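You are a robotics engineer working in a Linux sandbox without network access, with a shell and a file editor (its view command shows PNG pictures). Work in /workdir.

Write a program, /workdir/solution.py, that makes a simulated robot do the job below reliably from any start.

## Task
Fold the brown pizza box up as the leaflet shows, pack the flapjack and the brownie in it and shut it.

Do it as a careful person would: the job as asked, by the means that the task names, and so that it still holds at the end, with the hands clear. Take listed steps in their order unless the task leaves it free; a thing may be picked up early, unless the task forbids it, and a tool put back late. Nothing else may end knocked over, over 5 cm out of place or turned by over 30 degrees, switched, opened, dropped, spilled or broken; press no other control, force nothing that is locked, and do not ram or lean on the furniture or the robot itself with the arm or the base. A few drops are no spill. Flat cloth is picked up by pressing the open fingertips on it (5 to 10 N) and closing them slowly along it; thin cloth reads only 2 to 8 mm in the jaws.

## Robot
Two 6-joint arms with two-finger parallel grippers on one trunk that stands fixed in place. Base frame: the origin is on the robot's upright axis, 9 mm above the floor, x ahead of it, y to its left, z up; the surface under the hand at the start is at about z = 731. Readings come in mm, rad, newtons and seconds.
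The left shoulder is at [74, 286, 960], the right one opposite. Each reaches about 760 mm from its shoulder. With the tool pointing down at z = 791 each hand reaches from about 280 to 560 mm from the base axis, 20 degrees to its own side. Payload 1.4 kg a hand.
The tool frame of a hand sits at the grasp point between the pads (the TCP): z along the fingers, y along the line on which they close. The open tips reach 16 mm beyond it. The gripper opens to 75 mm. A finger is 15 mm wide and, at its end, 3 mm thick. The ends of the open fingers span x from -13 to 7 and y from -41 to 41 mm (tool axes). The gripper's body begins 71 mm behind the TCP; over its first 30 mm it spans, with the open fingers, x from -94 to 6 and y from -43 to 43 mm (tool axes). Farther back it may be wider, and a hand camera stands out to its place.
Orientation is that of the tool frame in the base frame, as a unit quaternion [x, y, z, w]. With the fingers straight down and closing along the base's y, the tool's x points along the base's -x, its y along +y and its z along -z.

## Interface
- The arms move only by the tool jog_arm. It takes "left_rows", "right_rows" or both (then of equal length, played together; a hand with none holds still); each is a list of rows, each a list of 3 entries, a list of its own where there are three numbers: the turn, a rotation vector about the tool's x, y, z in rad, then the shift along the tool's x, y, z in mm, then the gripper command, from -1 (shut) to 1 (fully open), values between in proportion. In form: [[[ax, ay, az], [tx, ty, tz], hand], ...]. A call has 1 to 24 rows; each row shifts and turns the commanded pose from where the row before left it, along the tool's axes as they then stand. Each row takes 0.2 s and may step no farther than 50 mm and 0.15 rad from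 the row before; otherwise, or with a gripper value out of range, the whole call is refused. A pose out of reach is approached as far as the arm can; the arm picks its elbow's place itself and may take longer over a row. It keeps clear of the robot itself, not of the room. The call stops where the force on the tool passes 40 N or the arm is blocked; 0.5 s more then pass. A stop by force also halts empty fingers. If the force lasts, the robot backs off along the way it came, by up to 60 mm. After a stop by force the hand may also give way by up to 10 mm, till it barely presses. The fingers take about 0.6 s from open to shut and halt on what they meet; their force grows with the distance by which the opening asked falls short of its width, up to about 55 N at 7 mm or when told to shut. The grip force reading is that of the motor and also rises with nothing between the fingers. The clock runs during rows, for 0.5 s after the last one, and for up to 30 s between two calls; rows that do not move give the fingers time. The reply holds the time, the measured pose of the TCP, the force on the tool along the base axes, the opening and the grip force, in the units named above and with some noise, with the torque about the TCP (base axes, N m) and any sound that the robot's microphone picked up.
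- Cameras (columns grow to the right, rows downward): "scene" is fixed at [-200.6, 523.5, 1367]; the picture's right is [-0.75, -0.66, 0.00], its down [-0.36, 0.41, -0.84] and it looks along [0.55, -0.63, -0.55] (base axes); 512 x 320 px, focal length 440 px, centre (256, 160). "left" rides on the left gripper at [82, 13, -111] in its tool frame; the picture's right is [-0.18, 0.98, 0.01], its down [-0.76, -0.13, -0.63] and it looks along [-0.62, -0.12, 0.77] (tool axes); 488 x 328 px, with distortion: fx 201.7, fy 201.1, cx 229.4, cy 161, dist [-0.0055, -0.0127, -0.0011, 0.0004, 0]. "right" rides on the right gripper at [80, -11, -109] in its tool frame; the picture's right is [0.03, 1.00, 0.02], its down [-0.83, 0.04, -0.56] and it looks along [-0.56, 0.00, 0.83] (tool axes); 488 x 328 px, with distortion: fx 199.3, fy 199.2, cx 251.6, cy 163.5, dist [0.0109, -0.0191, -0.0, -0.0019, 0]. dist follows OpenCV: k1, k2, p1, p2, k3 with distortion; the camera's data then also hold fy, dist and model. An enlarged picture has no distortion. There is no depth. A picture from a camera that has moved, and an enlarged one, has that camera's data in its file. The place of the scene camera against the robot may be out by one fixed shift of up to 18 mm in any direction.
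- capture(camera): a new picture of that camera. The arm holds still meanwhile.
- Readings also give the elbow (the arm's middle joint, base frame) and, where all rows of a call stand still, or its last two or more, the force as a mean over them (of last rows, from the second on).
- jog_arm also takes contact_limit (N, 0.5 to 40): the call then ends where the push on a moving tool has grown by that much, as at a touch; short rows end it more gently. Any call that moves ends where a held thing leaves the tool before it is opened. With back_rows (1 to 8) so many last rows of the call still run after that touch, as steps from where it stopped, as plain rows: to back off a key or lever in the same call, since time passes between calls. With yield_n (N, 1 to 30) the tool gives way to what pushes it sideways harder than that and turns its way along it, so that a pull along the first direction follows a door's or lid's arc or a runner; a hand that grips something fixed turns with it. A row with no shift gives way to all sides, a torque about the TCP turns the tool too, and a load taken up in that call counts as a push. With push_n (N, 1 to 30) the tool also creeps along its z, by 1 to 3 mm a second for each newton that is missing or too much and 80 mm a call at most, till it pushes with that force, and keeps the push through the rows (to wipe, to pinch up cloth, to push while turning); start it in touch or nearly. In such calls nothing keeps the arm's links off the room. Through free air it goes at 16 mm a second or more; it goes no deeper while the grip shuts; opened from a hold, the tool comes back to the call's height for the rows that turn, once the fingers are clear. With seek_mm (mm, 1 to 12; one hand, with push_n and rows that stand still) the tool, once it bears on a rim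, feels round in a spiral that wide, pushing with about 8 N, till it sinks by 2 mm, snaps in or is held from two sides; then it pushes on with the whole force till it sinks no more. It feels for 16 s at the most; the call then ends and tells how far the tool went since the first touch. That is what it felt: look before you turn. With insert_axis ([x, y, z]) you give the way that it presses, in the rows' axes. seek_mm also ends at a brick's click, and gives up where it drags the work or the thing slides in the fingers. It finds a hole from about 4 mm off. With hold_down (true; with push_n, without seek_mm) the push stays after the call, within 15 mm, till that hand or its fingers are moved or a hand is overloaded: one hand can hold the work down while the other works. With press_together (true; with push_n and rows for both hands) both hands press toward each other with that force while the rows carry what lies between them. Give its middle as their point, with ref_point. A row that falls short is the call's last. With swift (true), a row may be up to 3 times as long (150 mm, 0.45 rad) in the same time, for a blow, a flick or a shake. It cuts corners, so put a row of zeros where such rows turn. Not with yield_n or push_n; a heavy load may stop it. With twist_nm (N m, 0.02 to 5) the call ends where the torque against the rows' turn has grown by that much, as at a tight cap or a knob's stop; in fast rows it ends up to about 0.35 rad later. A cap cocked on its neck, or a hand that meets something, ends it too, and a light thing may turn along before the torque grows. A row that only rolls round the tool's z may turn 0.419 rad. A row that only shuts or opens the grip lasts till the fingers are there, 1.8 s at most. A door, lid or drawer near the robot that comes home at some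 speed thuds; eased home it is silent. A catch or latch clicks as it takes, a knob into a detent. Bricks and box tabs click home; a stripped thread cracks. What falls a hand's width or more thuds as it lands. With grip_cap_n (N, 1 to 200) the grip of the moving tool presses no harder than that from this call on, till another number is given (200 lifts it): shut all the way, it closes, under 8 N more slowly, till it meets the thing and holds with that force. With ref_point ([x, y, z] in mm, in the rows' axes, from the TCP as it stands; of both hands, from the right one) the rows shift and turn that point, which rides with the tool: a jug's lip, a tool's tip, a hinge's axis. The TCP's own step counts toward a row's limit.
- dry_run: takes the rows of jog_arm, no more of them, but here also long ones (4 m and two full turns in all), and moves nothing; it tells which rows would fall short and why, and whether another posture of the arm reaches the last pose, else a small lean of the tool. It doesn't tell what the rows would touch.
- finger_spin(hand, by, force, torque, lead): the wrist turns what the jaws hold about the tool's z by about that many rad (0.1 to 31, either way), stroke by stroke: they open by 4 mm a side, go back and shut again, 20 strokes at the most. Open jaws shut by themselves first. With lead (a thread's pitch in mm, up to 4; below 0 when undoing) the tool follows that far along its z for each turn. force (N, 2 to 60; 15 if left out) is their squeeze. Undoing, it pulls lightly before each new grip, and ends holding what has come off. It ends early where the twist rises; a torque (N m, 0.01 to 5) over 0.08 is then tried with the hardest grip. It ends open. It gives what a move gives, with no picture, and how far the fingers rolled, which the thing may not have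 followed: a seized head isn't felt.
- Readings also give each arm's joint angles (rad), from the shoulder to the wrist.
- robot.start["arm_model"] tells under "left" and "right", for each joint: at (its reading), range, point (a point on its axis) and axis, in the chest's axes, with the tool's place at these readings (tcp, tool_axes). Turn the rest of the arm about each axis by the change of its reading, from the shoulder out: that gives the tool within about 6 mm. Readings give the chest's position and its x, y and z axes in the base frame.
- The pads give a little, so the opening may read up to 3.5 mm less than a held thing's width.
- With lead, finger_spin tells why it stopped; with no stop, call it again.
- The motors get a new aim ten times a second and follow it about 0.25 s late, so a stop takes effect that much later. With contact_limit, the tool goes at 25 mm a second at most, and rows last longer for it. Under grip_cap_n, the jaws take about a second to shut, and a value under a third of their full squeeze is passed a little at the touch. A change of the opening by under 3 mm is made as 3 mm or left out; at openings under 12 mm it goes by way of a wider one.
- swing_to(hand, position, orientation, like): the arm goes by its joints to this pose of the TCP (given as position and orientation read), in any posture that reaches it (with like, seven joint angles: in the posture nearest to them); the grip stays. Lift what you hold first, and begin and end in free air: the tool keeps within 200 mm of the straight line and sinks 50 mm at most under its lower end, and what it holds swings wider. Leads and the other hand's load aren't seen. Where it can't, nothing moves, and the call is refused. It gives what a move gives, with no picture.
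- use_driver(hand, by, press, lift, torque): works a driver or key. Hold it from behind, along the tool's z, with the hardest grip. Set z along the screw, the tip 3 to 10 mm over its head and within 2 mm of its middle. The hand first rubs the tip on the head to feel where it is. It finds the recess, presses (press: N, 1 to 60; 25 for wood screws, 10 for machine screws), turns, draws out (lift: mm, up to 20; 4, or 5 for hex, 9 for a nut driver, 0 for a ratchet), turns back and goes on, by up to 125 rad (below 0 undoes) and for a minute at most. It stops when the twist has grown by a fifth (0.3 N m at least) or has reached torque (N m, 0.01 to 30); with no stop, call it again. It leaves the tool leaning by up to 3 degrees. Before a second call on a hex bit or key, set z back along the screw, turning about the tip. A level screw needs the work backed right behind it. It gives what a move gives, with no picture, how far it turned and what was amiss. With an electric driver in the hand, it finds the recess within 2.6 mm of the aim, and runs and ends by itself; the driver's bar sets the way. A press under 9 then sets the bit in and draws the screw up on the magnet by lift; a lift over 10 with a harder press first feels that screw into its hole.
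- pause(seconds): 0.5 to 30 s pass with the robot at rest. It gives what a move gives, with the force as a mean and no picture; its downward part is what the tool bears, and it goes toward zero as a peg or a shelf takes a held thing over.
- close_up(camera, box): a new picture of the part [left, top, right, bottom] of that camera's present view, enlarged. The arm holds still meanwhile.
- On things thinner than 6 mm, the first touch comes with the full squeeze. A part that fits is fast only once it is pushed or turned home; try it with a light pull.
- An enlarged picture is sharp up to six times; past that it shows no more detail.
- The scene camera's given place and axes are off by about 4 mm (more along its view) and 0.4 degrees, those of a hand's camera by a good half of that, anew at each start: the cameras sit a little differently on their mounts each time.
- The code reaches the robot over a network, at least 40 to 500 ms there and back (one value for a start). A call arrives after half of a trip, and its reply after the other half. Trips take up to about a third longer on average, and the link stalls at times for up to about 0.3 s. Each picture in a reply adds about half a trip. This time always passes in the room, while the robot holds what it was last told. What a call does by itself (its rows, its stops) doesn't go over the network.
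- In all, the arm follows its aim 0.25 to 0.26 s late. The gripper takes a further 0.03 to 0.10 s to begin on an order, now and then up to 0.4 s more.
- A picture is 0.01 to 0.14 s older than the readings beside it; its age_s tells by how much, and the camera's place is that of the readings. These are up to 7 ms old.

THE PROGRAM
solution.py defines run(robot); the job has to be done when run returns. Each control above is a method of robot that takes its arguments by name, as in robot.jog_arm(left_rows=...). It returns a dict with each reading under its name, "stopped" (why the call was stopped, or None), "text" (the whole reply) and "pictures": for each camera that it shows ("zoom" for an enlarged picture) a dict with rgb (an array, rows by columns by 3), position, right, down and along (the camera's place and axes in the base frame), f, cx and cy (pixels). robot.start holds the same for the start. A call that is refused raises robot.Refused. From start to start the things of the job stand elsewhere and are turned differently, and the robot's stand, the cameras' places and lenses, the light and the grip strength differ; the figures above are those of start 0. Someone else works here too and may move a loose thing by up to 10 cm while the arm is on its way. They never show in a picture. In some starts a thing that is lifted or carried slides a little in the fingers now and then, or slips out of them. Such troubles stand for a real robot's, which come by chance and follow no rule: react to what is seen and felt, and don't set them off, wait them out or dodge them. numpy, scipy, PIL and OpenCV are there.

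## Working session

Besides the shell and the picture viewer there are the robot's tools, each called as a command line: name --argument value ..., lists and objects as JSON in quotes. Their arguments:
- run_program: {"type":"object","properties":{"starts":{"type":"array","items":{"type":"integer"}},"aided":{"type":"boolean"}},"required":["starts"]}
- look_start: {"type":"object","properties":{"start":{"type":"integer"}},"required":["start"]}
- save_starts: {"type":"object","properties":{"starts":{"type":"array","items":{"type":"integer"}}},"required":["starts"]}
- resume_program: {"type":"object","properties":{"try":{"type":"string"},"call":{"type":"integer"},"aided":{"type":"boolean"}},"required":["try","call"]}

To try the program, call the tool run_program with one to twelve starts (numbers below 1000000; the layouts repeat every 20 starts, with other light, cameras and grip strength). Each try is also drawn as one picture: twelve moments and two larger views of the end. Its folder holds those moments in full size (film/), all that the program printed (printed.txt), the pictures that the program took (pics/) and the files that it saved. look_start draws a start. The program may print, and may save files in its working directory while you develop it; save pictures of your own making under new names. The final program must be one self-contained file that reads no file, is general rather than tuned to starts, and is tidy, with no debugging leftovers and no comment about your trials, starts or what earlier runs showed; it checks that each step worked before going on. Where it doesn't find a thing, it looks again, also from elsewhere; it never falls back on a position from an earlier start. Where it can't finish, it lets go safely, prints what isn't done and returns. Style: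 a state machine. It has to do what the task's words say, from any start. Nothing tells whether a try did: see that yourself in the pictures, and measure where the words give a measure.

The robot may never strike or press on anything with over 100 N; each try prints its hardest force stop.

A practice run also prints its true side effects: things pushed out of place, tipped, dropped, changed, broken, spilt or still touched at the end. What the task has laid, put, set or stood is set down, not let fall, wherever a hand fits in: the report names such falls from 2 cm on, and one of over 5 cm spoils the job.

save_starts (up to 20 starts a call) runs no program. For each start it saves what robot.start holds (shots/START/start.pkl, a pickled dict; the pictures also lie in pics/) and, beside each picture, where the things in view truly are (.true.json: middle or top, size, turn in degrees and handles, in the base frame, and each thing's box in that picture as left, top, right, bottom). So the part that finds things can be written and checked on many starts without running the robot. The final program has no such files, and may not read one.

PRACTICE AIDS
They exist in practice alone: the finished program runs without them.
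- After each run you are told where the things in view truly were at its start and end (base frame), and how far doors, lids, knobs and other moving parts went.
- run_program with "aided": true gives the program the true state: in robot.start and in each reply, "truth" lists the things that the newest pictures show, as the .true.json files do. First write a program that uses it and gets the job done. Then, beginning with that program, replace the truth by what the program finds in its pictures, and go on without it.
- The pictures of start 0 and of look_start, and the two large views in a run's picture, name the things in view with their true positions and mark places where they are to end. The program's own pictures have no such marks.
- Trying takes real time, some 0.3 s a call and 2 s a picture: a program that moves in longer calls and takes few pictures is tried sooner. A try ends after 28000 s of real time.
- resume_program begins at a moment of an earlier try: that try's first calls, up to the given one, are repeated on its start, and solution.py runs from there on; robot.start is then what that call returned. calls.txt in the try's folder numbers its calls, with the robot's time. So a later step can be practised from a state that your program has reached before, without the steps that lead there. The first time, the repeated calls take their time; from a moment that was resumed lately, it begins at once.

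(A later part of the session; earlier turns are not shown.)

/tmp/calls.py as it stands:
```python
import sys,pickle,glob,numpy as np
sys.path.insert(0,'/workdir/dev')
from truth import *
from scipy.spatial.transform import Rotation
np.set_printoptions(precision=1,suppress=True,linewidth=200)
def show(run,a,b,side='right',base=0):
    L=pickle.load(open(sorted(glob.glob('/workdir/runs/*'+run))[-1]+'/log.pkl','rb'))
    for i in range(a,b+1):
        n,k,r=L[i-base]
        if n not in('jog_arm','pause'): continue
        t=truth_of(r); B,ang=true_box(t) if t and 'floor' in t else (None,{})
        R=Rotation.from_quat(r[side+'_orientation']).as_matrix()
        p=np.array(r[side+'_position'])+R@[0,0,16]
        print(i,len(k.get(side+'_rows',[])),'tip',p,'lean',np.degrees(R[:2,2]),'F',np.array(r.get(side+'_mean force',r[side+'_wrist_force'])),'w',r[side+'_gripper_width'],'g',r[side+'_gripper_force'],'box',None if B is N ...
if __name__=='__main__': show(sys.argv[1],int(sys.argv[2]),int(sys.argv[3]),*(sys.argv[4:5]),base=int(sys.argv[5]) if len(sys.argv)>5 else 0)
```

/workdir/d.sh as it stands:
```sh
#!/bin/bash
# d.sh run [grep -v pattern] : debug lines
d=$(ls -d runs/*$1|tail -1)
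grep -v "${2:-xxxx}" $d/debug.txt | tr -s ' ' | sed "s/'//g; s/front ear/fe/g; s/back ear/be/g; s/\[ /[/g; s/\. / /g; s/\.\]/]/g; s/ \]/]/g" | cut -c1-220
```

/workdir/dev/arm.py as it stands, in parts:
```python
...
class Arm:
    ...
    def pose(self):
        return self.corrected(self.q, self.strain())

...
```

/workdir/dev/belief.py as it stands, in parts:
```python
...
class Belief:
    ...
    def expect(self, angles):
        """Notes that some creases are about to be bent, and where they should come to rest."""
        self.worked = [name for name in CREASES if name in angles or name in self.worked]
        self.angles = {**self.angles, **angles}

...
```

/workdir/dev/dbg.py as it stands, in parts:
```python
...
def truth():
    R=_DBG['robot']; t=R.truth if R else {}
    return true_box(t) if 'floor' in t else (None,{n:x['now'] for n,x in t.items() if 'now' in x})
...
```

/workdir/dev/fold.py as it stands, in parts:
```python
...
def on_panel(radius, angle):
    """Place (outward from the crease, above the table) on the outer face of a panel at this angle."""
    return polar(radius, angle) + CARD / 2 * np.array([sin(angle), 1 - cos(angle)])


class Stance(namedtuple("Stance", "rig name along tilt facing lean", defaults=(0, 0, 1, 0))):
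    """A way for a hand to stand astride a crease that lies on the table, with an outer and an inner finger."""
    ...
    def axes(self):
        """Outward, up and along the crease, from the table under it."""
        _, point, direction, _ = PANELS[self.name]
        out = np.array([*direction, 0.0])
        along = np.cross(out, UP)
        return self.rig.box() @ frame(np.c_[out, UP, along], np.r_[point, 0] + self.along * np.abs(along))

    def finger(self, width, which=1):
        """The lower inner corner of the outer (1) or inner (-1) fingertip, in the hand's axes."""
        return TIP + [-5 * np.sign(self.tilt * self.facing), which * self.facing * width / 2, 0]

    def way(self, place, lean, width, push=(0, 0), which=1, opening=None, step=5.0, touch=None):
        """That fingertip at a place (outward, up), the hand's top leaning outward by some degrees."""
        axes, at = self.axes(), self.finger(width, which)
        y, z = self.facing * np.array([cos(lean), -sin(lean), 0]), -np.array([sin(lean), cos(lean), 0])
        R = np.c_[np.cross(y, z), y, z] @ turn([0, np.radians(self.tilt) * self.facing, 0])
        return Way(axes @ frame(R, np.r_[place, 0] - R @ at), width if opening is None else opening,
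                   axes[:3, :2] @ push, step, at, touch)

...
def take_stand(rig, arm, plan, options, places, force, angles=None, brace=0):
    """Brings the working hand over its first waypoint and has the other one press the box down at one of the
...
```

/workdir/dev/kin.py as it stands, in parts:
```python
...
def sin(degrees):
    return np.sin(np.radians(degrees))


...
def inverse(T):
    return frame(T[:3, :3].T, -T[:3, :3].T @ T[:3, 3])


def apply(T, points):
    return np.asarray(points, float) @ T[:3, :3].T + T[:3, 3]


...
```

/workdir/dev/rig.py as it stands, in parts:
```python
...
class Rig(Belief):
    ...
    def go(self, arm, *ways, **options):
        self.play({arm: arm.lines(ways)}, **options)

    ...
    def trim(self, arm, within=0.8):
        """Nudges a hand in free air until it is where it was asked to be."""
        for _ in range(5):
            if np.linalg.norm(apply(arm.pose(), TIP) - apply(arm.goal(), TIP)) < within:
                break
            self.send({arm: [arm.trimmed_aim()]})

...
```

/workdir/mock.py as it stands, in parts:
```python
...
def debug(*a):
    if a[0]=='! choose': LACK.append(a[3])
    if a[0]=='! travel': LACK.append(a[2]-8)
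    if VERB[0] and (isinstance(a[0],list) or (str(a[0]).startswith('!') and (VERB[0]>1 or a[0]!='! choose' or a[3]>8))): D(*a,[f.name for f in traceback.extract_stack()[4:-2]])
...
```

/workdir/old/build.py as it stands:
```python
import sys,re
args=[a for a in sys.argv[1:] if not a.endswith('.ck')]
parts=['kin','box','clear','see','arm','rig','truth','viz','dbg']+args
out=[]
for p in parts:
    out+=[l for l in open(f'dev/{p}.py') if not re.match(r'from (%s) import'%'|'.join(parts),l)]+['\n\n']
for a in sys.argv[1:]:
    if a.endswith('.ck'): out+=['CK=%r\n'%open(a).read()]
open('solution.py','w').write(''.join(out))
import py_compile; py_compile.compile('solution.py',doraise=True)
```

run_program --starts '[49,40,47,52]' --aided true

```text
start 49: the program ran to its end; ended at 726 s after 435 calls; force stops 2, the hardest at 40 N; side effects: bake box is still touched; picture: runs/060_start49/film.png
truly, at the start (base frame, mm): brown pizza box middle [367.0, -165.0, 742.0], turned 173.0 degrees; flapjack middle [423.0, 169.0, 761.0], turned 75.0 degrees; brown pizza box inside top [367.0, -167.0, 744.0], turned 173.0 degrees; brownie middle [338.0, 215.0, 761.0], turned -106.0 degrees; brown pizza box right side middle [257.0, -151.0, 742.0], turned to 0.0 degrees (shut 90.0, open 0.0); brown pizza box back wall middle [353.0, -280.0, 742.0], turned to -0.0 degrees (shut 90.0, open 0.0); brown pizza box left side middle [477.0, -179.0, 742.0], turned to 0.0 degrees (shut 90.0, open 0.0); brown pizza box front wall middle [382.0, -50.0, 742.0], turned to -0.0 degrees (shut 90.0, open 0.0); brown pizza box right back ear middle [243.0, -265.0, 742.0], turned to 0.0 degrees (shut 90.0, open 0.0); brown pizza box wall top middle [385.0, -23.0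, 742.0], turned to -0.0 degrees (shut 90.0, open 0.0); brown pizza box left back ear middle [462.0, -293.0, 742.0], turned to 0.0 degrees (shut 90.0, open 0.0); brown pizza box right front ear middle [272.0, -35.0, 742.0], turned to -0.0 degrees (shut 90.0, open 0.0); brown pizza box left front ear middle [492.0, -62.0, 742.0], turned to -0.0 degrees (shut 90.0, open 0.0); brown pizza box inner wall middle [388.0, 4.0, 742.0], turned to 0.0 degrees (shut 90.0, open 0.0); brown pizza box lid middle [339.0, -389.0, 742.0], turned to 0.0 degrees (shut 90.0, open 0.0); brown pizza box right lid wing middle [239.0, -380.0, 742.0], turned to 0.0 degrees (shut 90.0, open 0.0)
truly, at the end (base frame, mm): brown pizza box middle [406.0, -151.0, 742.0], turned -170.0 degrees; flapjack middle [423.0, 169.0, 761.0], turned 75.0 degrees; brown pizza box inside top [406.0, -153.0, 744.0], turned -170.0 degrees; brownie middle [338.0, 215.0, 761.0], turned -106.0 degrees; brown pizza box right side middle [297.0, -171.0, 743.0], turned to 0.8 degrees (shut 90.0, open 0.0); brown pizza box left side middle [495.0, -135.0, 766.0], turned to 80.0 degrees (shut 90.0, open 0.0); brown pizza box front wall middle [385.0, -37.0, 743.0], turned to 0.4 degrees (shut 90.0, open 0.0); brown pizza box left front ear middle [475.0, -20.0, 766.0], turned to -1.1 degrees (shut 90.0, open 0.0); brown pizza box wall top middle [381.0, -10.0, 743.0], turned to -0.1 degrees (shut 90.0, open 0.0); brown pizza box right back ear middle [317.0, -284.0, 743.0], turned to 0.3 degrees (shut 90.0, open 0.0); brown pizza box right front ear middle [276.0, -55.0, 743.0], turned to 0.0 degrees (shut 90.0, open 0.0); brown pizza box inner wall middle [376.0, 16.0, 743.0], turned to -0.1 degrees (shut 90.0,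 open 0.0); brown pizza box back wall middle [426.0, -265.0, 743.0], turned to 0.1 degrees (shut 90.0, open 0.0); brown pizza box left back ear middle [516.0, -249.0, 766.0], turned to -1.2 degrees (shut 90.0, open 0.0); yellow t-shirt middle [621.0, -59.0, 773.0], its own corners (two of the hem, then the upper outer ends) [[542.0, -67.0, 742.0], [613.0, -56.0, 742.0], [673.0, -156.0, 742.0], [563.0, 15.0, 742.0]], the middle of its top edge [705.0, -79.0, 746.0], 21% lying open; brown pizza box right lid wing middle [347.0, -395.0, 743.0], turned to 0.0 degrees (shut 90.0, open 0.0)
truly, parts that move: brown pizza box right side turns from 90 (shut) to 0 (open) degrees: 0 at the start, 0 to 11.4 on the way, 0.8 at the end; brown pizza box back wall turns from 90 (shut) to 0 (open) degrees: -0 at the start, -0 to 0.3 on the way, 0.1 at the end; brown pizza box left side turns from 90 (shut) to 0 (open) degrees: 0 at the start, 0 to 135.4 on the way, 80 at the end; brown pizza box front wall turns from 90 (shut) to 0 (open) degrees: -0 at the start, -0 to 0.4 on the way, 0.4 at the end; brown pizza box right back ear turns from 90 (shut) to 0 (open) degrees: 0 at the start, 0 to 0.4 on the way, 0.3 at the end; brown pizza box wall top turns from 90 (shut) to 0 (open) degrees: -0 at the start, -0.1 to -0 on the way, -0.1 at the end; brown pizza box left back ear turns from 90 (shut) to 0 (open) degrees: 0 at the start, -2 to 0 on the way, -1.2 at the end; brown pizza box right front ear turns from 90 (shut) to 0 (open) degrees: -0 at the start, -0 to 0.1 on the way, 0 at the end
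While trying to fold up the sides: a move was cut short: stopped in row 5 (right hand): the arm was blocked; the commanded pose is now the measured one
While trying to fold up the sides: a move was cut short: stopped in row 7 (left hand): the force on the tool passed its limit at 40 N (the readings are from after the stop); the commanded pose is now the measured one
While trying to fold up the sides: a move was cut short: stopped in row 4 (left hand): the force on the tool passed its limit at 40 N (the readings are from after the stop); the commanded pose is now the measured one

start 40: the program ran to its end; ended at 871 s after 446 calls; force stops 0; side effects: bake box is still touched; picture: runs/060_start40/film.png
truly, at the start (base frame, mm): brown pizza box middle [324.0, -229.0, 733.0], turned 166.0 degrees; flapjack middle [310.0, 154.0, 752.0], turned 110.0 degrees; brown pizza box inside top [324.0, -231.0, 734.0], turned 166.0 degrees; brownie middle [377.0, 212.0, 752.0], turned -80.0 degrees; brown pizza box right side middle [217.0, -203.0, 733.0], turned to 0.0 degrees (shut 90.0, open 0.0); brown pizza box right front ear middle [245.0, -89.0, 733.0], turned to -0.0 degrees (shut 90.0, open 0.0); brown pizza box front wall middle [352.0, -117.0, 733.0], turned to -0.0 degrees (shut 90.0, open 0.0); brown pizza box wall top middle [359.0, -90.0, 733.0], turned to -0.0 degrees (shut 90.0, open 0.0); brown pizza box right back ear middle [190.0, -315.0, 733.0], turned to 0.0 degrees (shut 90.0, open 0.0); brown pizza box back wall middle [297.0, -342.0, 733.0], turned to -0.0 degrees (shut 90.0, open 0.0); brown pizza box inner wall middle [365.0, -64.0, 733.0], turned to 0.0 degrees (shut 90.0, open 0.0); brown pizza box left side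 middle [432.0, -256.0, 733.0], turned to 0.0 degrees (shut 90.0, open 0.0); tray bake board middle [329.0, 182.0, 737.0], turned -68.0 degrees; brown pizza box left front ear middle [460.0, -142.0, 733.0], turned to -0.0 degrees (shut 90.0, open 0.0); brown pizza box left back ear middle [404.0, -368.0, 733.0], turned to 0.0 degrees (shut 90.0, open 0.0); brown pizza box lid middle [270.0, -449.0, 733.0], turned to 0.0 degrees (shut 90.0, open 0.0)
truly, at the end (base frame, mm): brown pizza box middle [386.0, -158.0, 733.0], turned 178.0 degrees; flapjack middle [310.0, 154.0, 752.0], turned 110.0 degrees; brown pizza box inside top [386.0, -160.0, 734.0], turned 178.0 degrees; brownie middle [377.0, 212.0, 752.0], turned -80.0 degrees; brown pizza box right side middle [276.0, -154.0, 733.0], turned to 0.0 degrees (shut 90.0, open 0.0); brown pizza box left side middle [477.0, -161.0, 756.0], turned to 79.4 degrees (shut 90.0, open 0.0); brown pizza box front wall middle [390.0, -42.0, 733.0], turned to 0.0 degrees (shut 90.0, open 0.0); brown pizza box left front ear middle [482.0, -44.0, 756.0], turned to -1.2 degrees (shut 90.0, open 0.0); brown pizza box right back ear middle [272.0, -269.0, 733.0], turned to 0.0 degrees (shut 90.0, open 0.0); brown pizza box wall top middle [391.0, -15.0, 733.0], turned to -0.0 degrees (shut 90.0, open 0.0); brown pizza box right front ear middle [280.0, -37.0, 733.0], turned to 0.4 degrees (shut 90.0, open 0.0); brown pizza box back wall middle [382.0, -274.0, 733.0], turned to 0.0 degrees (shut 90.0, open 0.0); brown pizza box inner wall middle [392.0, 12.0, 733.0], turned to -0.0 degrees (shut 90.0, open 0.0); brown pizza box left back ear middle [474.0, -276.0, 756.0], turned to -1.2 degrees (shut 90.0, open 0.0); yellow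 t-shirt middle [589.0, -100.0, 763.0], its own corners (two of the hem, then the upper outer ends) [[510.0, -98.0, 733.0], [582.0, -95.0, 733.0], [630.0, -202.0, 732.0], [541.0, -19.0, 732.0]], the middle of its top edge [671.0, -129.0, 736.0], 21% lying open; brown pizza box right lid wing middle [278.0, -384.0, 733.0], turned to 0.0 degrees (shut 90.0, open 0.0)
truly, parts that move: brown pizza box right side turns from 90 (shut) to 0 (open) degrees: 0 at the start, 0 to 11.5 on the way, 0 at the end; brown pizza box right front ear turns from 90 (shut) to 0 (open) degrees: -0 at the start, -0 to 0.4 on the way, 0.4 at the end; brown pizza box front wall turns from 90 (shut) to 0 (open) degrees: -0 at the start, -0 to 0.1 on the way, 0 at the end; brown pizza box wall top turns from 90 (shut) to 0 (open) degrees: -0 at the start, -0 to -0 on the way, -0 at the end; brown pizza box right back ear turns from 90 (shut) to 0 (open) degrees: 0 at the start, 0 to 0 on the way, 0 at the end; brown pizza box back wall turns from 90 (shut) to 0 (open) degrees: -0 at the start, -0.4 to -0 on the way, 0 at the end; brown pizza box inner wall turns from 90 (shut) to 0 (open) degrees: 0 at the start, 0 to 0 on the way, -0 at the end; brown pizza box left side turns from 90 (shut) to 0 (open) degrees: 0 at the start, 0 to 136.9 on the way, 79.4 at the end
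While trying to fold up the sides: a move was cut short: stopped in row 11 (left hand): the arm was blocked (hand on something outside); the commanded pose is now the measured one
While trying to fold up the sides: a move was cut short: stopped in row 7 (left hand): the arm was blocked (hand on something outside); the commanded pose is now the measured one

start 47: the program ran to its end; ended at 2227 s after 1492 calls; force stops 1, the hardest at 47 N; side effects: apple tee was pushed out of place; bake box inner is still touched; bake box back is still touched; bake box lid is still touched; picture: runs/060_start47/film.png
truly, at the start (base frame, mm): brown pizza box middle [353.0, -199.0, 741.0], turned 154.0 degrees; flapjack middle [320.0, 155.0, 759.0], turned 88.0 degrees; brown pizza box inside top [352.0, -200.0, 743.0], turned 154.0 degrees; brownie middle [398.0, 92.0, 759.0], turned -120.0 degrees; tray bake board middle [370.0, 126.0, 744.0], turned -104.0 degrees; brown pizza box front wall middle [403.0, -94.0, 742.0], turned to -0.1 degrees (shut 90.0, open 0.0); brown pizza box right side middle [253.0, -151.0, 741.0], turned to -0.0 degrees (shut 90.0, open 0.0); brown pizza box wall top middle [415.0, -70.0, 742.0], turned to -0.0 degrees (shut 90.0, open 0.0); brown pizza box left side middle [452.0, -247.0, 741.0], turned to 0.0 degrees (shut 90.0, open 0.0); brown pizza box right front ear middle [304.0, -45.0, 742.0], turned to -0.0 degrees (shut 90.0, open 0.0); brown pizza box back wall middle [302.0, -303.0, 741.0], turned to 0.1 degrees (shut 90.0, open 0.0); brown pizza box inner wall middle [427.0, -46.0, 742.0], turned to -0.0 degrees (shut 90.0, open 0.0); brown pizza box left front ear middle [503.0, -141.0, 742.0],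 turned to 1.4 degrees (shut 90.0, open 0.0); brown pizza box right back ear middle [203.0, -254.0, 741.0], turned to 0.1 degrees (shut 90.0, open 0.0); brown pizza box left back ear middle [402.0, -350.0, 741.0], turned to -0.0 degrees (shut 90.0, open 0.0); yellow t-shirt middle [589.0, -150.0, 771.0], its own corners (two of the hem, then the upper outer ends) [[510.0, -145.0, 740.0], [582.0, -145.0, 740.0], [626.0, -253.0, 740.0], [543.0, -67.0, 740.0]], the middle of its top edge [669.0, -182.0, 744.0], 21% lying open
truly, at the end (base frame, mm): brown pizza box middle [345.0, -88.0, 741.0], turned 178.0 degrees; flapjack middle [319.0, 156.0, 759.0], turned 88.0 degrees; brown pizza box inside top [345.0, -90.0, 742.0], turned 178.0 degrees; brownie middle [398.0, 96.0, 759.0], turned -120.0 degrees; brown pizza box back wall middle [341.0, -204.0, 741.0], turned to -0.0 degrees (shut 90.0, open 0.0); brown pizza box right front ear middle [285.0, 3.0, 769.0], turned to 86.8 degrees (shut 90.0, open 0.0); brown pizza box wall top middle [347.0, 13.0, 791.0], turned to 11.6 degrees (shut 90.0, open 0.0); brown pizza box inner wall middle [347.0, -10.0, 799.0], turned to 79.9 degrees (shut 90.0, open 0.0); brown pizza box front wall middle [347.0, 8.0, 764.0], turned to 78.2 degrees (shut 90.0, open 0.0); brown pizza box left back ear middle [404.0, -182.0, 766.0], turned to 82.1 degrees (shut 90.0, open 0.0); brown pizza box right back ear middle [278.0, -178.0, 769.0], turned to 82.8 degrees (shut 90.0, open 0.0); brown pizza box lid middle [338.0, -315.0, 741.0], turned to 0.0 degrees (shut 90.0, open 0.0); brown pizza box right side middle [254.0, -86.0, 764.0], turned to 79.8 degrees (shut 90.0, open 0.0); brown pizza box left front ear middle [419.0, -27.0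, 766.0], turned to 146.6 degrees (shut 90.0, open 0.0); brown pizza box right lid wing middle [238.0, -315.0, 741.0], turned to 0.1 degrees (shut 90.0, open 0.0); brown pizza box left lid wing middle [439.0, -321.0, 741.0], turned to 0.1 degrees (shut 90.0, open 0.0)
truly, parts that move: brown pizza box front wall turns from 90 (shut) to 0 (open) degrees: -0.1 at the start, -0.1 to 91.9 on the way, 78.2 at the end; brown pizza box right side turns from 90 (shut) to 0 (open) degrees: -0 at the start, -0 to 142.5 on the way, 79.8 at the end; brown pizza box wall top turns from 90 (shut) to 0 (open) degrees: -0 at the start, -0 to 16.2 on the way, 11.6 at the end; brown pizza box left side turns from 90 (shut) to 0 (open) degrees: 0 at the start, 0 to 136.3 on the way, 81.6 at the end; brown pizza box right front ear turns from 90 (shut) to 0 (open) degrees: -0 at the start, -18.2 to 145.2 on the way, 86.8 at the end; brown pizza box back wall turns from 90 (shut) to 0 (open) degrees: 0.1 at the start, -3.6 to 5.3 on the way, -0 at the end; brown pizza box inner wall turns from 90 (shut) to 0 (open) degrees: -0 at the start, -0 to 87.8 on the way, 79.9 at the end; brown pizza box left front ear turns from 90 (shut) to 0 (open) degrees: 1.4 at the start, -4.3 to 168.4 on the way, 146.6 at the end
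While trying to fold up the sides: a move was cut short: stopped in row 9 (left hand): the arm was blocked (hand on something outside); the commanded pose is now the measured one
While trying to roll in the inner wall and lock its tabs: a move was cut short: stopped in row 2 (left hand): the force on the tool passed its limit at 47 N (the readings are from after the stop); the commanded pose is now the measured one

start 52: the program ran to its end; ended at 801 s after 493 calls; force stops 0; side effects: none; picture: runs/060_start52/film.png
truly, at the start (base frame, mm): brown pizza box middle [305.0, -173.0, 737.0], turned -164.0 degrees; flapjack middle [314.0, 243.0, 756.0], turned 129.0 degrees; brown pizza box inside top [305.0, -174.0, 738.0], turned -164.0 degrees; brownie middle [237.0, 198.0, 756.0], turned 112.0 degrees; tray bake board middle [274.0, 238.0, 741.0], turned -54.0 degrees; brown pizza box front wall middle [272.0, -62.0, 737.0], turned to -0.0 degrees (shut 90.0, open 0.0); brown pizza box wall top middle [265.0, -35.0, 737.0], turned to -0.0 degrees (shut 90.0, open 0.0); brown pizza box left side middle [411.0, -142.0, 737.0], turned to 0.0 degrees (shut 90.0, open 0.0); brown pizza box left front ear middle [378.0, -29.0, 737.0], turned to -0.0 degrees (shut 90.0, open 0.0); brown pizza box inner wall middle [257.0, -9.0, 737.0], turned to 0.0 degrees (shut 90.0, open 0.0); brown pizza box right side middle [199.0, -204.0, 737.0], turned to 0.0 degrees (shut 90.0, open 0.0); brown pizza box right front ear middle [166.0, -91.0, 737.0], turned to -0.0 degrees (shut 90.0, open 0.0); brown pizza box back wall middle [337.0, -284.0, 737.0], turned to -0.0 degrees (shut 90.0, open 0.0); brown pizza box left back ear middle [443.0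, -253.0, 737.0], turned to 0.0 degrees (shut 90.0, open 0.0); brown pizza box right back ear middle [231.0, -314.0, 737.0], turned to 0.0 degrees (shut 90.0, open 0.0); brown pizza box lid middle [368.0, -390.0, 737.0], turned to 0.0 degrees (shut 90.0, open 0.0)
truly, at the end (base frame, mm): brown pizza box middle [382.0, -155.0, 737.0], turned -172.0 degrees; flapjack middle [314.0, 243.0, 756.0], turned 129.0 degrees; brown pizza box inside top [382.0, -157.0, 739.0], turned -172.0 degrees; brownie middle [237.0, 198.0, 756.0], turned 112.0 degrees; brown pizza box right side middle [273.0, -171.0, 737.0], turned to -0.0 degrees (shut 90.0, open 0.0); brown pizza box right back ear middle [289.0, -285.0, 737.0], turned to 0.0 degrees (shut 90.0, open 0.0); brown pizza box back wall middle [399.0, -270.0, 737.0], turned to -0.0 degrees (shut 90.0, open 0.0); brown pizza box left side middle [472.0, -143.0, 761.0], turned to 80.3 degrees (shut 90.0, open 0.0); brown pizza box right front ear middle [256.0, -55.0, 737.0], turned to 0.0 degrees (shut 90.0, open 0.0); brown pizza box left back ear middle [489.0, -257.0, 761.0], turned to -1.3 degrees (shut 90.0, open 0.0); brown pizza box front wall middle [366.0, -41.0, 737.0], turned to 0.0 degrees (shut 90.0, open 0.0); brown pizza box right lid wing middle [315.0, -397.0, 737.0], turned to 0.0 degrees (shut 90.0, open 0.0); brown pizza box wall top middle [362.0, -14.0, 737.0], turned to -0.0 degrees (shut 90.0, open 0.0); brown pizza box lid middle [414.0, -379.0, 737.0], turned to 0.0 degrees (shut 90.0, open 0.0); brown pizza box left front ear middle [456.0, -26.0, 761.0], turned to -1.3 degrees (shut 90.0, open 0.0); brown pizza box inner wall middle [358.0, 13.0, 737.0], turned to -0.0 degrees (shut 90.0,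 open 0.0)
truly, parts that move: brown pizza box front wall turns from 90 (shut) to 0 (open) degrees: -0 at the start, -0 to 0.1 on the way, 0 at the end; brown pizza box wall top turns from 90 (shut) to 0 (open) degrees: -0 at the start, -0 to -0 on the way, -0 at the end; brown pizza box left side turns from 90 (shut) to 0 (open) degrees: 0 at the start, 0 to 135.2 on the way, 80.3 at the end; brown pizza box left front ear turns from 90 (shut) to 0 (open) degrees: -0 at the start, -1.8 to -0 on the way, -1.3 at the end; brown pizza box inner wall turns from 90 (shut) to 0 (open) degrees: 0 at the start, 0 to 0 on the way, -0 at the end; brown pizza box right side turns from 90 (shut) to 0 (open) degrees: 0 at the start, 0 to 12.6 on the way, -0 at the end; brown pizza box right front ear turns from 90 (shut) to 0 (open) degrees: -0 at the start, -0 to -0 on the way, 0 at the end; brown pizza box back wall turns from 90 (shut) to 0 (open) degrees: -0 at the start, -0.3 to -0 on the way, -0 at the end
While trying to fold up the sides: a move was cut short: stopped in row 11 (left hand): the arm was blocked (hand on something outside); the commanded pose is now the measured one
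```

```bash
cd /workdir; ./d.sh 060_start40 "look\|lens\|leaflet" | cut -c1-170 | tail -n +2
```

```text
[74] == sides 1 t=150
[74] ! choose ((side+, 0, 0, 1, 14), ((-40, 20), 115, 30, -1)) 0.8
[89] loaded -0 box [9 0 -0] tilt 0 tip [109.3 -1 3.6] err [-7.2 -1 -0.9] F [17 -1 6] w 37.9
[91] follow 0 [2 14 0] [5.1 -8.1 -1] [-0.2 0.2] 2
[93] follow 0 [3.5 14 -0.1] [2.3 -8 -0.8] [-0.2 0.2] 5
[95] follow 1 [4.2 14 -0.2] [5.4 -8.5 -0.5] [-0.3 0.2] 12
[97] follow 1 [5.6 14 -0.3] [5.4 -8.7 -0.9] [-0.4 0.3] 12
[99] follow 1 [7 14 -0.4] [3.2 -8.2 -0.5] [-0.5 0.2] 14
[101] follow 2 [7.8 14 -0.5] [-49.9 -66.4 -9] [-1.1 1] 6
[119] seen [314 -230 -14] side+ 8(6)
[119] == sides 2 t=231
[119] ! choose ((side+, 0, 10, 1, 14), ((-40, 35), 90, 30, -1)) 1.2
[144] loaded 6 box [9 1 -0] tilt 0 tip [107.9 3.4 4.2] err [-8.8 -1.5 -1.2] F [15 -1 7] w 38.1
[146] follow 0 [2 16 0] [2.8 -9.5 -0.8] [-0.1 0.1] 10
[148] follow 1 [2.8 16 -0.1] [4.3 -10.4 -1] [-0.2 0.1] 18
[150] follow 2 [4 16 -0.3] [5.4 -10.9 -0.6] [-0.2 0.1] 26
[152] follow 2 [5.2 16 -0.3] [2.5 -10.7 -0.8] [-0.2 0.1] 29
[154] follow 3 [5.8 16 -0.5] [-40.6 -48.2 -3.8] [-0.2 0.1] 136
[172] seen [313 -230 -14] side+ 75(74)
[172] == sides 3 t=322
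[172] ! choose ((side+, -55, 20, 1, 12), ((-45, 60), 65, 0, 1)) 0.9
[201] follow 0 [4.2 0 0] [-7.2 -7.2 3.2] [0 0] 95
[203] follow 1 [3.5 0 0.6] [-5.2 -6 2.7] [0 0] 108
[205] follow 2 [3.1 0 1.1] [-0.9 -6.1 1.8] [0 0] 114
[207] follow 3 [3 0 1.4] [2.7 -6.6 1.3] [-0.1 -0] 123
[209] follow 4 [3.3 0 1.7] [4.6 -6.8 0.8] [-0.1 -0] 135
[209] bent side+ 135
[227] seen [312 -230 -14] side+ 76(80)
[227] == sides 4 t=464
[227] ! place pry_up [312 -230 -14] [380 -160 -4] 2.3 2
[227] ! choose [(side+, 0, 0, 1, -2)] 0.0
[260] seen [379 -161 -4] side+ 79(80)
[260] == sides 5 t=515
[260] ! choose ((side-, 0, -30, -1, 10), ((40, 35), 90, 30, -1)) 2.4
[279] loaded 0 box [9 1 0] tilt 0 tip [-115 1.3 6.2] err [-5.6 -3 -0.9] F [-14 -11 19] w 53.0
[281] follow 0 [2 14 0] [3.1 -5.4 3.5] [-0.1 -0] 2
[283] follow 1 [2.8 14 1] [4.7 -5.2 4.2] [0.1 -0] 12
[285] follow 2 [3.5 14 2] [-70.9 -65.3 3.2] [0.2 -0.1] -0
[303] seen [380 -161 -4] side- 1(-0)
[303] == sides 6 t=589
[303] ! choose ((side-, 0, -30, -1, 14), ((40, 35), 115, 30, -1)) 2.4
[324] loaded 0 box [9 0 0] tilt 0 tip [-122.6 0.8 7] err [-5.5 -3.5 0] F [-18 -9 21] w 38.1
[326] follow 0 [2 16 0] [3.3 -4.8 4] [-0.2 -0.1] 2
[328] follow 1 [2.7 16 1.1] [5 -4.9 4.4] [-0.1 -0] 11
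[330] follow 2 [3.5 16 2] [-84.2 -67.9 3.6] [-0 -0.2] -0
[346] seen [382 -161 -3] side- 1(0)
[346] == sides 7 t=670
[346] ! choose ((side-, 15, -30, -1, 14), ((40, 20), 90, 30, -1)) 2.2
[367] loaded 0 box [9 1 0] tilt 0 tip [-124.1 15.3 6.7] err [-7 -4 -0.3] F [-18 -10 26] w 37.8
[368] ! dry right hand would fall short: row 7 (row 7: the arm would meet the other arm; short by 3.0 mm and 0.017 rad; no clear posture reaches the last pose fro 12
[388] seen [381 -161 -3] side- 1(0)
[388] == sides 8 t=750
[388] ! choose ((side-, 0, -30, -1, 7.5), ((40, 35), 115, 38, -1)) 3.0
[411] ! TROUBLE a move was cut short: stopped in row 11 (left hand): the arm was blocked (hand on something outside); the commanded pose is now the measured one [sides, <
[411] == sides 9 t=795
[412] ! reset left [-14 -74 38 5 10 -11]
[413] ! reset left [-1 -1 -1 1 -0 -2]
[415] ! reset right [-10 -9 -18 25 -24 -20]
[416] ! reset right [-1 -0 -1 -3 -2 2]
[427] seen [378 -159 -2] side- 1(-0)
[427] ! choose ((side-, 0, -30, -1, 14), ((40, 20), 115, 38, -1)) 4.6
[446] ! TROUBLE a move was cut short: stopped in row 7 (left hand): the arm was blocked (hand on something outside); the commanded pose is now the measured one [sides, <g
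[446] == sides 10 t=871
[446] end t=871 wall=1219 cpu=43 23:17:17
```

```bash
cd /workdir && cat build.py | head -40; for s in 49 47 52; do grep -B1 -h "TROUBLE" runs/060_start$s/debug.txt | cut -c1-20 | head -0; grep -h "choose\|TROUBLE" runs/060_start$s/debug.txt | grep -B1 TROUBLE | sed 's/a move was cut short: //; s/the commanded pose is now the measured one//; s/(the readings are from after the stop)//' | tr -d "'" | cut -c1-230; done; python3 /tmp/calls.py 060_start40 409 411 left | cut -c1-150;  python3 /tmp/calls.py 060_start40 442 446 left | cut -c1-150; ls runs/060_start40/film
```

```text
"""build.py [final] [x.ck] [key=value ...] [-o file]"""
import sys,re,ast
args=sys.argv[1:]; final='final' in args
name=args[args.index('-o')+1] if '-o' in args else 'solution.py'
parts=['kin','box','clear','see','arm','belief','rig','look','fold','pack','job']+([] if final else ['truth','viz','dbg'])
TITLES=dict(kin='Poses and kinematics',box='The blank and the cameras',clear='Room for the arms',see='Finding things in pictures',arm='One arm',
  belief='What is known',rig='Both arms',look='Looking',fold='Folding strokes',pack='Packing',job='The job')
imports=set(); out=[]
for p in parts:
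    body=[]
    for l in open(f'dev/{p}.py'):
        if re.match(r'from \w+ import \*  #DEV',l) or (final and l.rstrip().endswith('#DEV')): continue
        if re.match(r'(import|from) ',l): imports.add(l); continue
        body.append(l)
    out.append('# '+'-'*4+' %s '%TITLES.get(p,p)+'-'*4+'\n\n'+''.join(body).strip('\n')+'\n')
std=lambda l:not re.search('numpy|scipy|cv2',l)
key=lambda l:(l.startswith('from'),l)
text=open('dev/head.txt').read()+''.join(sorted(filter(std,imports),key=key))+'\n'+''.join(sorted((l for l in imports if not std(l)),key=key))+'\n\n'+'\n\n'.join(out)
text=re.sub(r'\n\n\n+(?= )','\n\n',text)
for a in args:
    if a.endswith('.ck'): text+='CK=%r\n'%open(a).read(); print('resume at call',re.search(r'(\d+)\.ck',a)[1])
    elif '=' in a:
        k,v=a.split('=',1); text+='OPT[%r]=%r\n'%(k,int(v) if v.isdigit() else v)
ast.parse(text); open(name,'w').write(text)
[80] ! choose  ((side+, 0, 20, 1, 14), ((-40, 20), 90, 30, -1)) 1.5
[115] ! TROUBLE stopped in row 5 (right hand): the arm was blocked;  [sides, <genexpr>, stands, pry, work, pry_up, follow, go, play, send]
--
[338] ! choose  ((side-, 0, -30, -1, 7.5), ((40, 35), 115, 30, -1)) 2.5
[363] ! TROUBLE stopped in row 7 (left hand): the force on the tool passed its limit at 40 N ;  [sides, <genexpr>, stands, pry, work, pry_up, follow, go, play, send]
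[379] ! choose  ((side-, 15, -20, -1, 14), ((40, 35), 90, 38, -1)) 2.4
[398] ! TROUBLE stopped in row 4 (left hand): the force on the tool passed its limit at 40 N ;  [sides, <genexpr>, stands, pry, work, pry_up, follow, go, play, send]
[414] ! choose  ((side-, 0, -20, -1, 7.5), ((40, 35), 115, 38, -1)) 2.5
[435] ! TROUBLE stopped in row 9 (left hand): the arm was blocked (hand on something outside);  [sides, <genexpr>, stands, pry, work, pry_up, play, send]
[271] ! choose  ((side-, 0, -30, -1, 7.5), ((40, 35), 115, 38, -1)) 3.0
[294] ! TROUBLE stopped in row 9 (left hand): the arm was blocked (hand on something outside);  [sides, <genexpr>, stands, pry, work, pry_up, play, send]
--
[1449] ! choose  ((front, -45, 7, 1, 24), ((0, -125), -65, 15, 1)) 1.6
[1492] ! TROUBLE stopped in row 2 (left hand): the force on the tool passed its limit at 47 N ;  [inner_wall, work, roll_and_lock, follow, go, play, send]
[362] ! choose  ((side-, 0, -20, -1, 7.5), ((40, 35), 90, 38, -1)) 2.5
[387] ! TROUBLE stopped in row 11 (left hand): the arm was blocked (hand on something outside);  [sides, <genexpr>, stands, pry, work, pry_up, play, send]
409 0 tip [ 420.7 -140.6  734.7] lean [ 13.2 -33.8] F [ 2.7 -3.  24.9] w 49.9 g 0.0 box [ 390.5 -160.6   -2.3] {'side+': 79.5, 'front ear+': -1.2, 'fr
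411 11 tip [ 423.3 -143.4  749.1] lean [ 14.1 -34.6] F [-3.5  5.6  3. ] w 50.1 g 0.4 box [ 386.6 -159.2   -2.2] {'side+': 79.5, 'front ear+': -1.2, 'f
442 0 tip [ 412.2 -153.2  734.5] lean [ 13.1 -33.7] F [ 1.1 -1.5 25. ] w 49.9 g 0.0 box [ 386.8 -158.2   -1.9] {'side+': 79.4, 'front ear+': -1.2, 'fr
444 0 tip [ 412.4 -153.2  734.5] lean [ 13.1 -33.7] F [ 0.3 -1.3 24. ] w 49.9 g 0.0 box [ 386.8 -158.2   -1.9] {'side+': 79.4, 'front ear+': -1.2, 'fr
446 7 tip [ 420.8 -157.4  749.8] lean [ 14.7 -35. ] F [-3.5  7.2  3.6] w 49.9 g 0.1 box [ 386.1 -157.8   -2. ] {'side+': 79.4, 'front ear+': -1.2, 'fr
00_0s.png
01_29s.png
02_67s.png
03_99s.png
04_137s.png
05_196s.png
06_249s.png
07_353s.png
08_464s.png
09_572s.png
10_790s.png
11_871s.png
```

```bash
cd /workdir && cat > /tmp/e1.py <<'E'
def experiment(rig):
    name='side+'; arm=rig.right; depth=48
    def plan(s):
        return [s.way((55,85),14,38), s.way((55,0),4,75), s.way(on_panel(48,14),-6,75,(-14,0)), s.way((48,0),24,24,(-14,0))]
    base=take_stand(rig,arm,plan,[Stance(rig,name,0,0,1,14)],[(-40,20),(-40,35),(-55,35)],24)
    rig.expect({name:0})
    ang=lambda: truth()[1][name]
    for lean,width,roll,tilt,pitch in VARIANTS:
        s=base._replace(tilt=tilt)
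        def at(place,push=(0,0),step=4,a=0): return s.way(place,lean-roll*a,width,push,step=step)
        def where(): return apply(inverse(s.axes())@arm.pose(),s.finger(width))
        def Fh(): return (s.axes()[:3,:3].T@arm.force)
        try:
            rig.go(arm,at((55,25),step=12),at((55,7),step=12),grip_cap_n=200); rig.trim(arm,1.5)
            rig.go(arm,at((54,0),step=3),at((54,0),(0,-6)),at((48,0),(-8,-5),2),at((48,0),(-4,-14),2),at((48,0),(-13,-10),2))
            p0=where(); a0=ang(); out=['a0 %.1f Fz %.0f'%(a0,Fh()[1])]; a=2
            while ang()<10.5 and a<40 and where()[0]>p0[0]-15:
                a+=3; th=min(a,11)
                rig.go(arm,at(on_panel(48,th)+(0,(a-th)*.8),(-13,0),3,th))
            a1=ang(); out.append('at %.1f climb %.1f'%(a1,where()[1]-p0[1]-48*sin(a1)+48*sin(a0)))
            for P in (11,9,7.5,6,5,4,3,2,1,0):
                if ang()<a1-5 or where()[0]<p0[0]-15: break
                rig.go(arm,at(on_panel(48,th)+(0,(a-th)*.8),(-P,0),2,th),rest=2)
                out.append('%.1f:%.1f/%.1f'%(Fh()[0],ang(),where()[1]-p0[1]-48*sin(ang())+48*sin(a0)))
            debug('V',(lean,width,roll,tilt),*out)
            rig.go(arm,at((where()[0],where()[1]+5),step=6,a=th),at((where()[0]+10,28),step=8))
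        except Trouble as t:
            debug('V',(lean,width,roll,tilt),str(t)[:80]); break
    raise Stop
globals()['VARIANTS']=[(14,38,0,0,0),(4,75,0,0,0),(4,75,.6,0,0),(24,24,0,0,0),(14,38,0,20,0),(4,75,.6,20,0),(8,75,.9,0,0),(14,38,0,0,0),(14,38,0,-15,0),(4,75,.6,-15,0)]
experiment(job.rig)
E
python3 build.py runs/060_start40/sides_74.ck "do=$(cat /tmp/e1.py)"
```

```text
resume at call 74
```

resume_program --try "060_start40" --call 74 --aided true

```text
start 40: the program crashed; ended at 151 s after 0 calls; force stops 0; side effects: none; picture: runs/061_start40/film.png
truly, at the start (base frame, mm): brown pizza box middle [324.0, -229.0, 733.0], turned 166.0 degrees; flapjack middle [310.0, 154.0, 752.0], turned 110.0 degrees; brown pizza box inside top [324.0, -231.0, 734.0], turned 166.0 degrees; brownie middle [377.0, 212.0, 752.0], turned -80.0 degrees; brown pizza box right side middle [217.0, -203.0, 733.0], turned to 0.0 degrees (shut 90.0, open 0.0); brown pizza box right front ear middle [245.0, -89.0, 733.0], turned to -0.0 degrees (shut 90.0, open 0.0); brown pizza box front wall middle [352.0, -117.0, 733.0], turned to -0.0 degrees (shut 90.0, open 0.0); brown pizza box wall top middle [359.0, -90.0, 733.0], turned to -0.0 degrees (shut 90.0, open 0.0); brown pizza box right back ear middle [190.0, -315.0, 733.0], turned to 0.0 degrees (shut 90.0, open 0.0); brown pizza box back wall middle [297.0, -342.0, 733.0], turned to -0.0 degrees (shut 90.0, open 0.0); brown pizza box inner wall middle [365.0, -64.0, 733.0], turned to 0.0 degrees (shut 90.0, open 0.0); brown pizza box left side middle [432.0, -256.0, 733.0], turned to 0.0 degrees (shut 90.0, open 0.0); tray bake board middle [329.0, 182.0, 737.0], turned -68.0 degrees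; brown pizza box left front ear middle [460.0, -142.0, 733.0], turned to -0.0 degrees (shut 90.0, open 0.0); brown pizza box left back ear middle [404.0, -368.0, 733.0], turned to 0.0 degrees (shut 90.0, open 0.0); brown pizza box lid middle [270.0, -449.0, 733.0], turned to 0.0 degrees (shut 90.0, open 0.0)
truly, at the end (base frame, mm): brown pizza box middle [324.0, -229.0, 733.0], turned 166.0 degrees; flapjack middle [310.0, 154.0, 752.0], turned 110.0 degrees; brown pizza box inside top [324.0, -231.0, 734.0], turned 166.0 degrees; brownie middle [377.0, 212.0, 752.0], turned -80.0 degrees; tray bake board middle [329.0, 182.0, 737.0], turned -68.0 degrees; brown pizza box back wall middle [297.0, -342.0, 733.0], turned to -0.0 degrees (shut 90.0, open 0.0); brown pizza box left back ear middle [404.0, -368.0, 733.0], turned to 0.0 degrees (shut 90.0, open 0.0); brown pizza box lid middle [270.0, -449.0, 733.0], turned to 0.0 degrees (shut 90.0, open 0.0); brown pizza box left lid wing middle [367.0, -476.0, 733.0], turned to 0.0 degrees (shut 90.0, open 0.0); brown pizza box left side middle [432.0, -256.0, 733.0], turned to 0.0 degrees (shut 90.0, open 0.0); brown pizza box right back ear middle [190.0, -315.0, 733.0], turned to 0.0 degrees (shut 90.0, open 0.0); brown pizza box right lid wing middle [172.0, -428.0, 733.0], turned to 0.0 degrees (shut 90.0, open 0.0); box leaflet middle [592.0, -484.0, 864.0], turned -96.0 degrees; brown pizza box right side middle [217.0, -203.0, 733.0], turned to 0.0 degrees (shut 90.0, open 0.0); brown pizza box lid flap middle [245.0, -552.0, 733.0], turned to 0.0 degrees (shut 90.0, open 0.0); brown pizza box front wall middle [352.0, -117.0, 733.0], turned to -0.0 degrees (shut 90.0, open 0.0)
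truly, parts that move: brown pizza box right side turns from 90 (shut) to 0 (open) degrees: 0 at the start, 0 to 0 on the way, 0 at the end; brown pizza box right front ear turns from 90 (shut) to 0 (open) degrees: -0 at the start, -0 to -0 on the way, -0 at the end; brown pizza box front wall turns from 90 (shut) to 0 (open) degrees: -0 at the start, -0 to -0 on the way, -0 at the end; brown pizza box wall top turns from 90 (shut) to 0 (open) degrees: -0 at the start, -0 to -0 on the way, -0 at the end; brown pizza box right back ear turns from 90 (shut) to 0 (open) degrees: 0 at the start, 0 to 0 on the way, 0 at the end; brown pizza box back wall turns from 90 (shut) to 0 (open) degrees: -0 at the start, -0 to -0 on the way, -0 at the end; brown pizza box inner wall turns from 90 (shut) to 0 (open) degrees: 0 at the start, 0 to 0 on the way, 0 at the end; brown pizza box left side turns from 90 (shut) to 0 (open) degrees: 0 at the start, 0 to 0 on the way, 0 at the end
Traceback (most recent call last):
  File "solution.py", line 2231, in run
    try: main(robot)
         ~~~~^^^^^^^
  File "solution.py", line 2241, in main
    if 'do' in OPT: exec(OPT['do'])
                    ~~~~^^^^^^^^^^^
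  File "<string>", line 31, in <module>
  File "<string>", line 5, in experiment
  File "solution.py", line 1475, in take_stand
    option, holding = rig.choose_both(arm, plan, options, hold, pressing_options(holder, places))
                      ~~~~~~~~~~~~~~~^^^^^^^^^^^^^^^^^^^^^^^^^^^^^^^^^^^^^^^^^^^^^^^^^^^^^^^^^^^^
  File "solution.py", line 1081, in choose_both
    self.settle(best, least)
    ~~~~~~~~~~~^^^^^^^^^^^^^
  File "solution.py", line 1089, in settle
    raise Trouble("the hands have no room to work")
<run_path>.Trouble: the hands have no room to work

During handling of the above exception, another exception occurred:

Traceback (most recent call last):
  File "solution.py", line 2234, in run
    L=robot.log; debug('end t=%.0f wall=%.0f cpu=%.0f'%(robot.t,L[-1][2]['wall']-L[1][2]['wall'],L[-1][2]['cpu']),time.strftime('%H:%M:%S',time.gmtime(L[1][2]['wall'])))
                                                                ~~~~~~~~^^^^^^^^
KeyError: 'wall'
```

```bash
cd /workdir && ./d.sh start40 look
```

```text
grep: runs/061_start40/debug.txt: No such file or directory
```

```bash
cd /workdir && sed -i 's/        return \[s.way((55,85),14,38).*/        return [s.way((55,85),14,38), s.way(on_panel(48,14),0,75), s.way((48,0),14,38,(-13,0))]/' /tmp/e1.py && python3 build.py runs/060_start40/sides_74.ck "do=$(cat /tmp/e1.py)"
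```

```text
resume at call 74
```

resume_program --try "060_start40" --call 74 --aided true

```text
start 40: the program ran to its end; ended at 593 s after 347 calls; force stops 0; side effects: bake box is still touched; picture: runs/062_start40/film.png
truly, at the start (base frame, mm): brown pizza box middle [324.0, -229.0, 733.0], turned 166.0 degrees; flapjack middle [310.0, 154.0, 752.0], turned 110.0 degrees; brown pizza box inside top [324.0, -231.0, 734.0], turned 166.0 degrees; brownie middle [377.0, 212.0, 752.0], turned -80.0 degrees; brown pizza box right side middle [217.0, -203.0, 733.0], turned to 0.0 degrees (shut 90.0, open 0.0); brown pizza box right front ear middle [245.0, -89.0, 733.0], turned to -0.0 degrees (shut 90.0, open 0.0); brown pizza box front wall middle [352.0, -117.0, 733.0], turned to -0.0 degrees (shut 90.0, open 0.0); brown pizza box wall top middle [359.0, -90.0, 733.0], turned to -0.0 degrees (shut 90.0, open 0.0); brown pizza box right back ear middle [190.0, -315.0, 733.0], turned to 0.0 degrees (shut 90.0, open 0.0); brown pizza box back wall middle [297.0, -342.0, 733.0], turned to -0.0 degrees (shut 90.0, open 0.0); brown pizza box inner wall middle [365.0, -64.0, 733.0], turned to 0.0 degrees (shut 90.0, open 0.0); brown pizza box left side middle [432.0, -256.0, 733.0], turned to 0.0 degrees (shut 90.0, open 0.0); tray bake board middle [329.0, 182.0, 737.0], turned -68.0 degrees; brown pizza box left front ear middle [460.0, -142.0, 733.0], turned to -0.0 degrees (shut 90.0, open 0.0); brown pizza box left back ear middle [404.0, -368.0, 733.0], turned to 0.0 degrees (shut 90.0, open 0.0); brown pizza box lid middle [270.0, -449.0, 733.0], turned to 0.0 degrees (shut 90.0, open 0.0)
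truly, at the end (base frame, mm): brown pizza box middle [310.0, -225.0, 733.0], turned 164.0 degrees; flapjack middle [310.0, 154.0, 752.0], turned 110.0 degrees; brown pizza box inside top [309.0, -227.0, 734.0], turned 164.0 degrees; brownie middle [377.0, 212.0, 752.0], turned -80.0 degrees; brown pizza box left side middle [416.0, -257.0, 733.0], turned to 0.0 degrees (shut 90.0, open 0.0); brown pizza box right side middle [203.0, -194.0, 733.0], turned to 0.0 degrees (shut 90.0, open 0.0); brown pizza box front wall middle [342.0, -114.0, 733.0], turned to 0.0 degrees (shut 90.0, open 0.0); brown pizza box right front ear middle [237.0, -81.0, 733.0], turned to 0.0 degrees (shut 90.0, open 0.0); brown pizza box left front ear middle [449.0, -144.0, 733.0], turned to 0.0 degrees (shut 90.0, open 0.0); brown pizza box wall top middle [350.0, -88.0, 733.0], turned to -0.0 degrees (shut 90.0, open 0.0); brown pizza box left back ear middle [383.0, -367.0, 733.0], turned to 0.0 degrees (shut 90.0, open 0.0); brown pizza box inner wall middle [358.0, -62.0, 733.0], turned to -0.0 degrees (shut 90.0, open 0.0); brown pizza box back wall middle [277.0, -336.0, 733.0], turned to 0.0 degrees (shut 90.0, open 0.0); brown pizza box right back ear middle [171.0, -305.0, 733.0], turned to 0.0 degrees (shut 90.0, open 0.0); yellow t-shirt middle [589.0, -100.0, 763.0], its own corners (two of the hem, then the upper outer ends) [[510.0, -98.0, 733.0], [582.0, -95.0, 733.0], [630.0, -202.0, 732.0], [541.0, -19.0, 732.0]], the middle of its top edge [671.0, -129.0, 736.0], 21% lying open; brown pizza box left lid wing middle [341.0, -474.0, 733.0], turned to 0.0 degrees (shut 90.0, open 0.0)
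truly, parts that move: brown pizza box right side turns from 90 (shut) to 0 (open) degrees: 0 at the start, 0 to 0 on the way, 0 at the end; brown pizza box right front ear turns from 90 (shut) to 0 (open) degrees: -0 at the start, -0 to -0 on the way, 0 at the end; brown pizza box front wall turns from 90 (shut) to 0 (open) degrees: -0 at the start, -0 to 0.1 on the way, 0 at the end; brown pizza box wall top turns from 90 (shut) to 0 (open) degrees: -0 at the start, -0 to -0 on the way, -0 at the end; brown pizza box right back ear turns from 90 (shut) to 0 (open) degrees: 0 at the start, 0 to 0 on the way, 0 at the end; brown pizza box back wall turns from 90 (shut) to 0 (open) degrees: -0 at the start, -0 to -0 on the way, 0 at the end; brown pizza box inner wall turns from 90 (shut) to 0 (open) degrees: 0 at the start, 0 to 0 on the way, -0 at the end; brown pizza box left side turns from 90 (shut) to 0 (open) degrees: 0 at the start, 0 to 13.3 on the way, 0 at the end
```

```bash
cd /workdir && ./d.sh start40 look
```

```text
[74] ! choose ((side+, 0, 0, 1, 14), ((-40, 20), 115, 30, -1)) 0.8
[115] V (14, 38, 0, 0) a0 0.0 Fz 6 at 11.7 climb 3.2 10.5:11.9/3.2 6.7:0.0/26.2
[155] V (4, 75, 0, 0) a0 -0.0 Fz 7 at 11.2 climb 3.2 9.9:11.6/3.2 8.0:11.6/3.2 8.4:11.6/3.3 6.7:11.3/3.8 8.0:0.0/13.3
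[193] V (4, 75, 0.6, 0) a0 -0.0 Fz 8 at 12.1 climb 2.7 11.9:13.3/3.0 10.5:13.3/3.0 7.5:0.0/9.2
[219] V (24, 24, 0, 0) a0 0.0 Fz 7 at -0.0 climb 30.5
[253] V (14, 38, 0, 20) a0 -0.0 Fz 8 at -0.0 climb 26.3
[291] V (4, 75, 0.6, 20) a0 0.0 Fz 10 at 10.9 climb 2.1 11.0:11.3/3.4 10.1:11.4/3.5 8.3:11.4/3.5 7.4:11.2/4.1 4.3:-0.0/9.7
[319] V (8, 75, 0.9, 0) a0 0.0 Fz 8 at 10.9 climb 1.8 9.5:10.9/2.4 7.1:11.0/2.5 5.2:11.0/2.8 4.5:-0.0/9.2
[357] V (14, 38, 0, 0) a0 0.0 Fz 7 at 11.0 climb 3.0 8.6:12.4/2.7 11.5:12.4/2.9 9.3:12.3/3.0 3.4:0.0/19.5
[387] V (14, 38, 0, -15) a0 -0.0 Fz 8 at 11.1 climb 3.2 2.5:0.0/33.9
[419] V (4, 75, 0.6, -15) a0 -0.0 Fz 9 at 10.6 climb 2.6 11.7:11.4/2.7 9.9:11.4/2.8 8.7:0.0/13.2
[421] end t=592 wall=869 cpu=5 03:16:06
```

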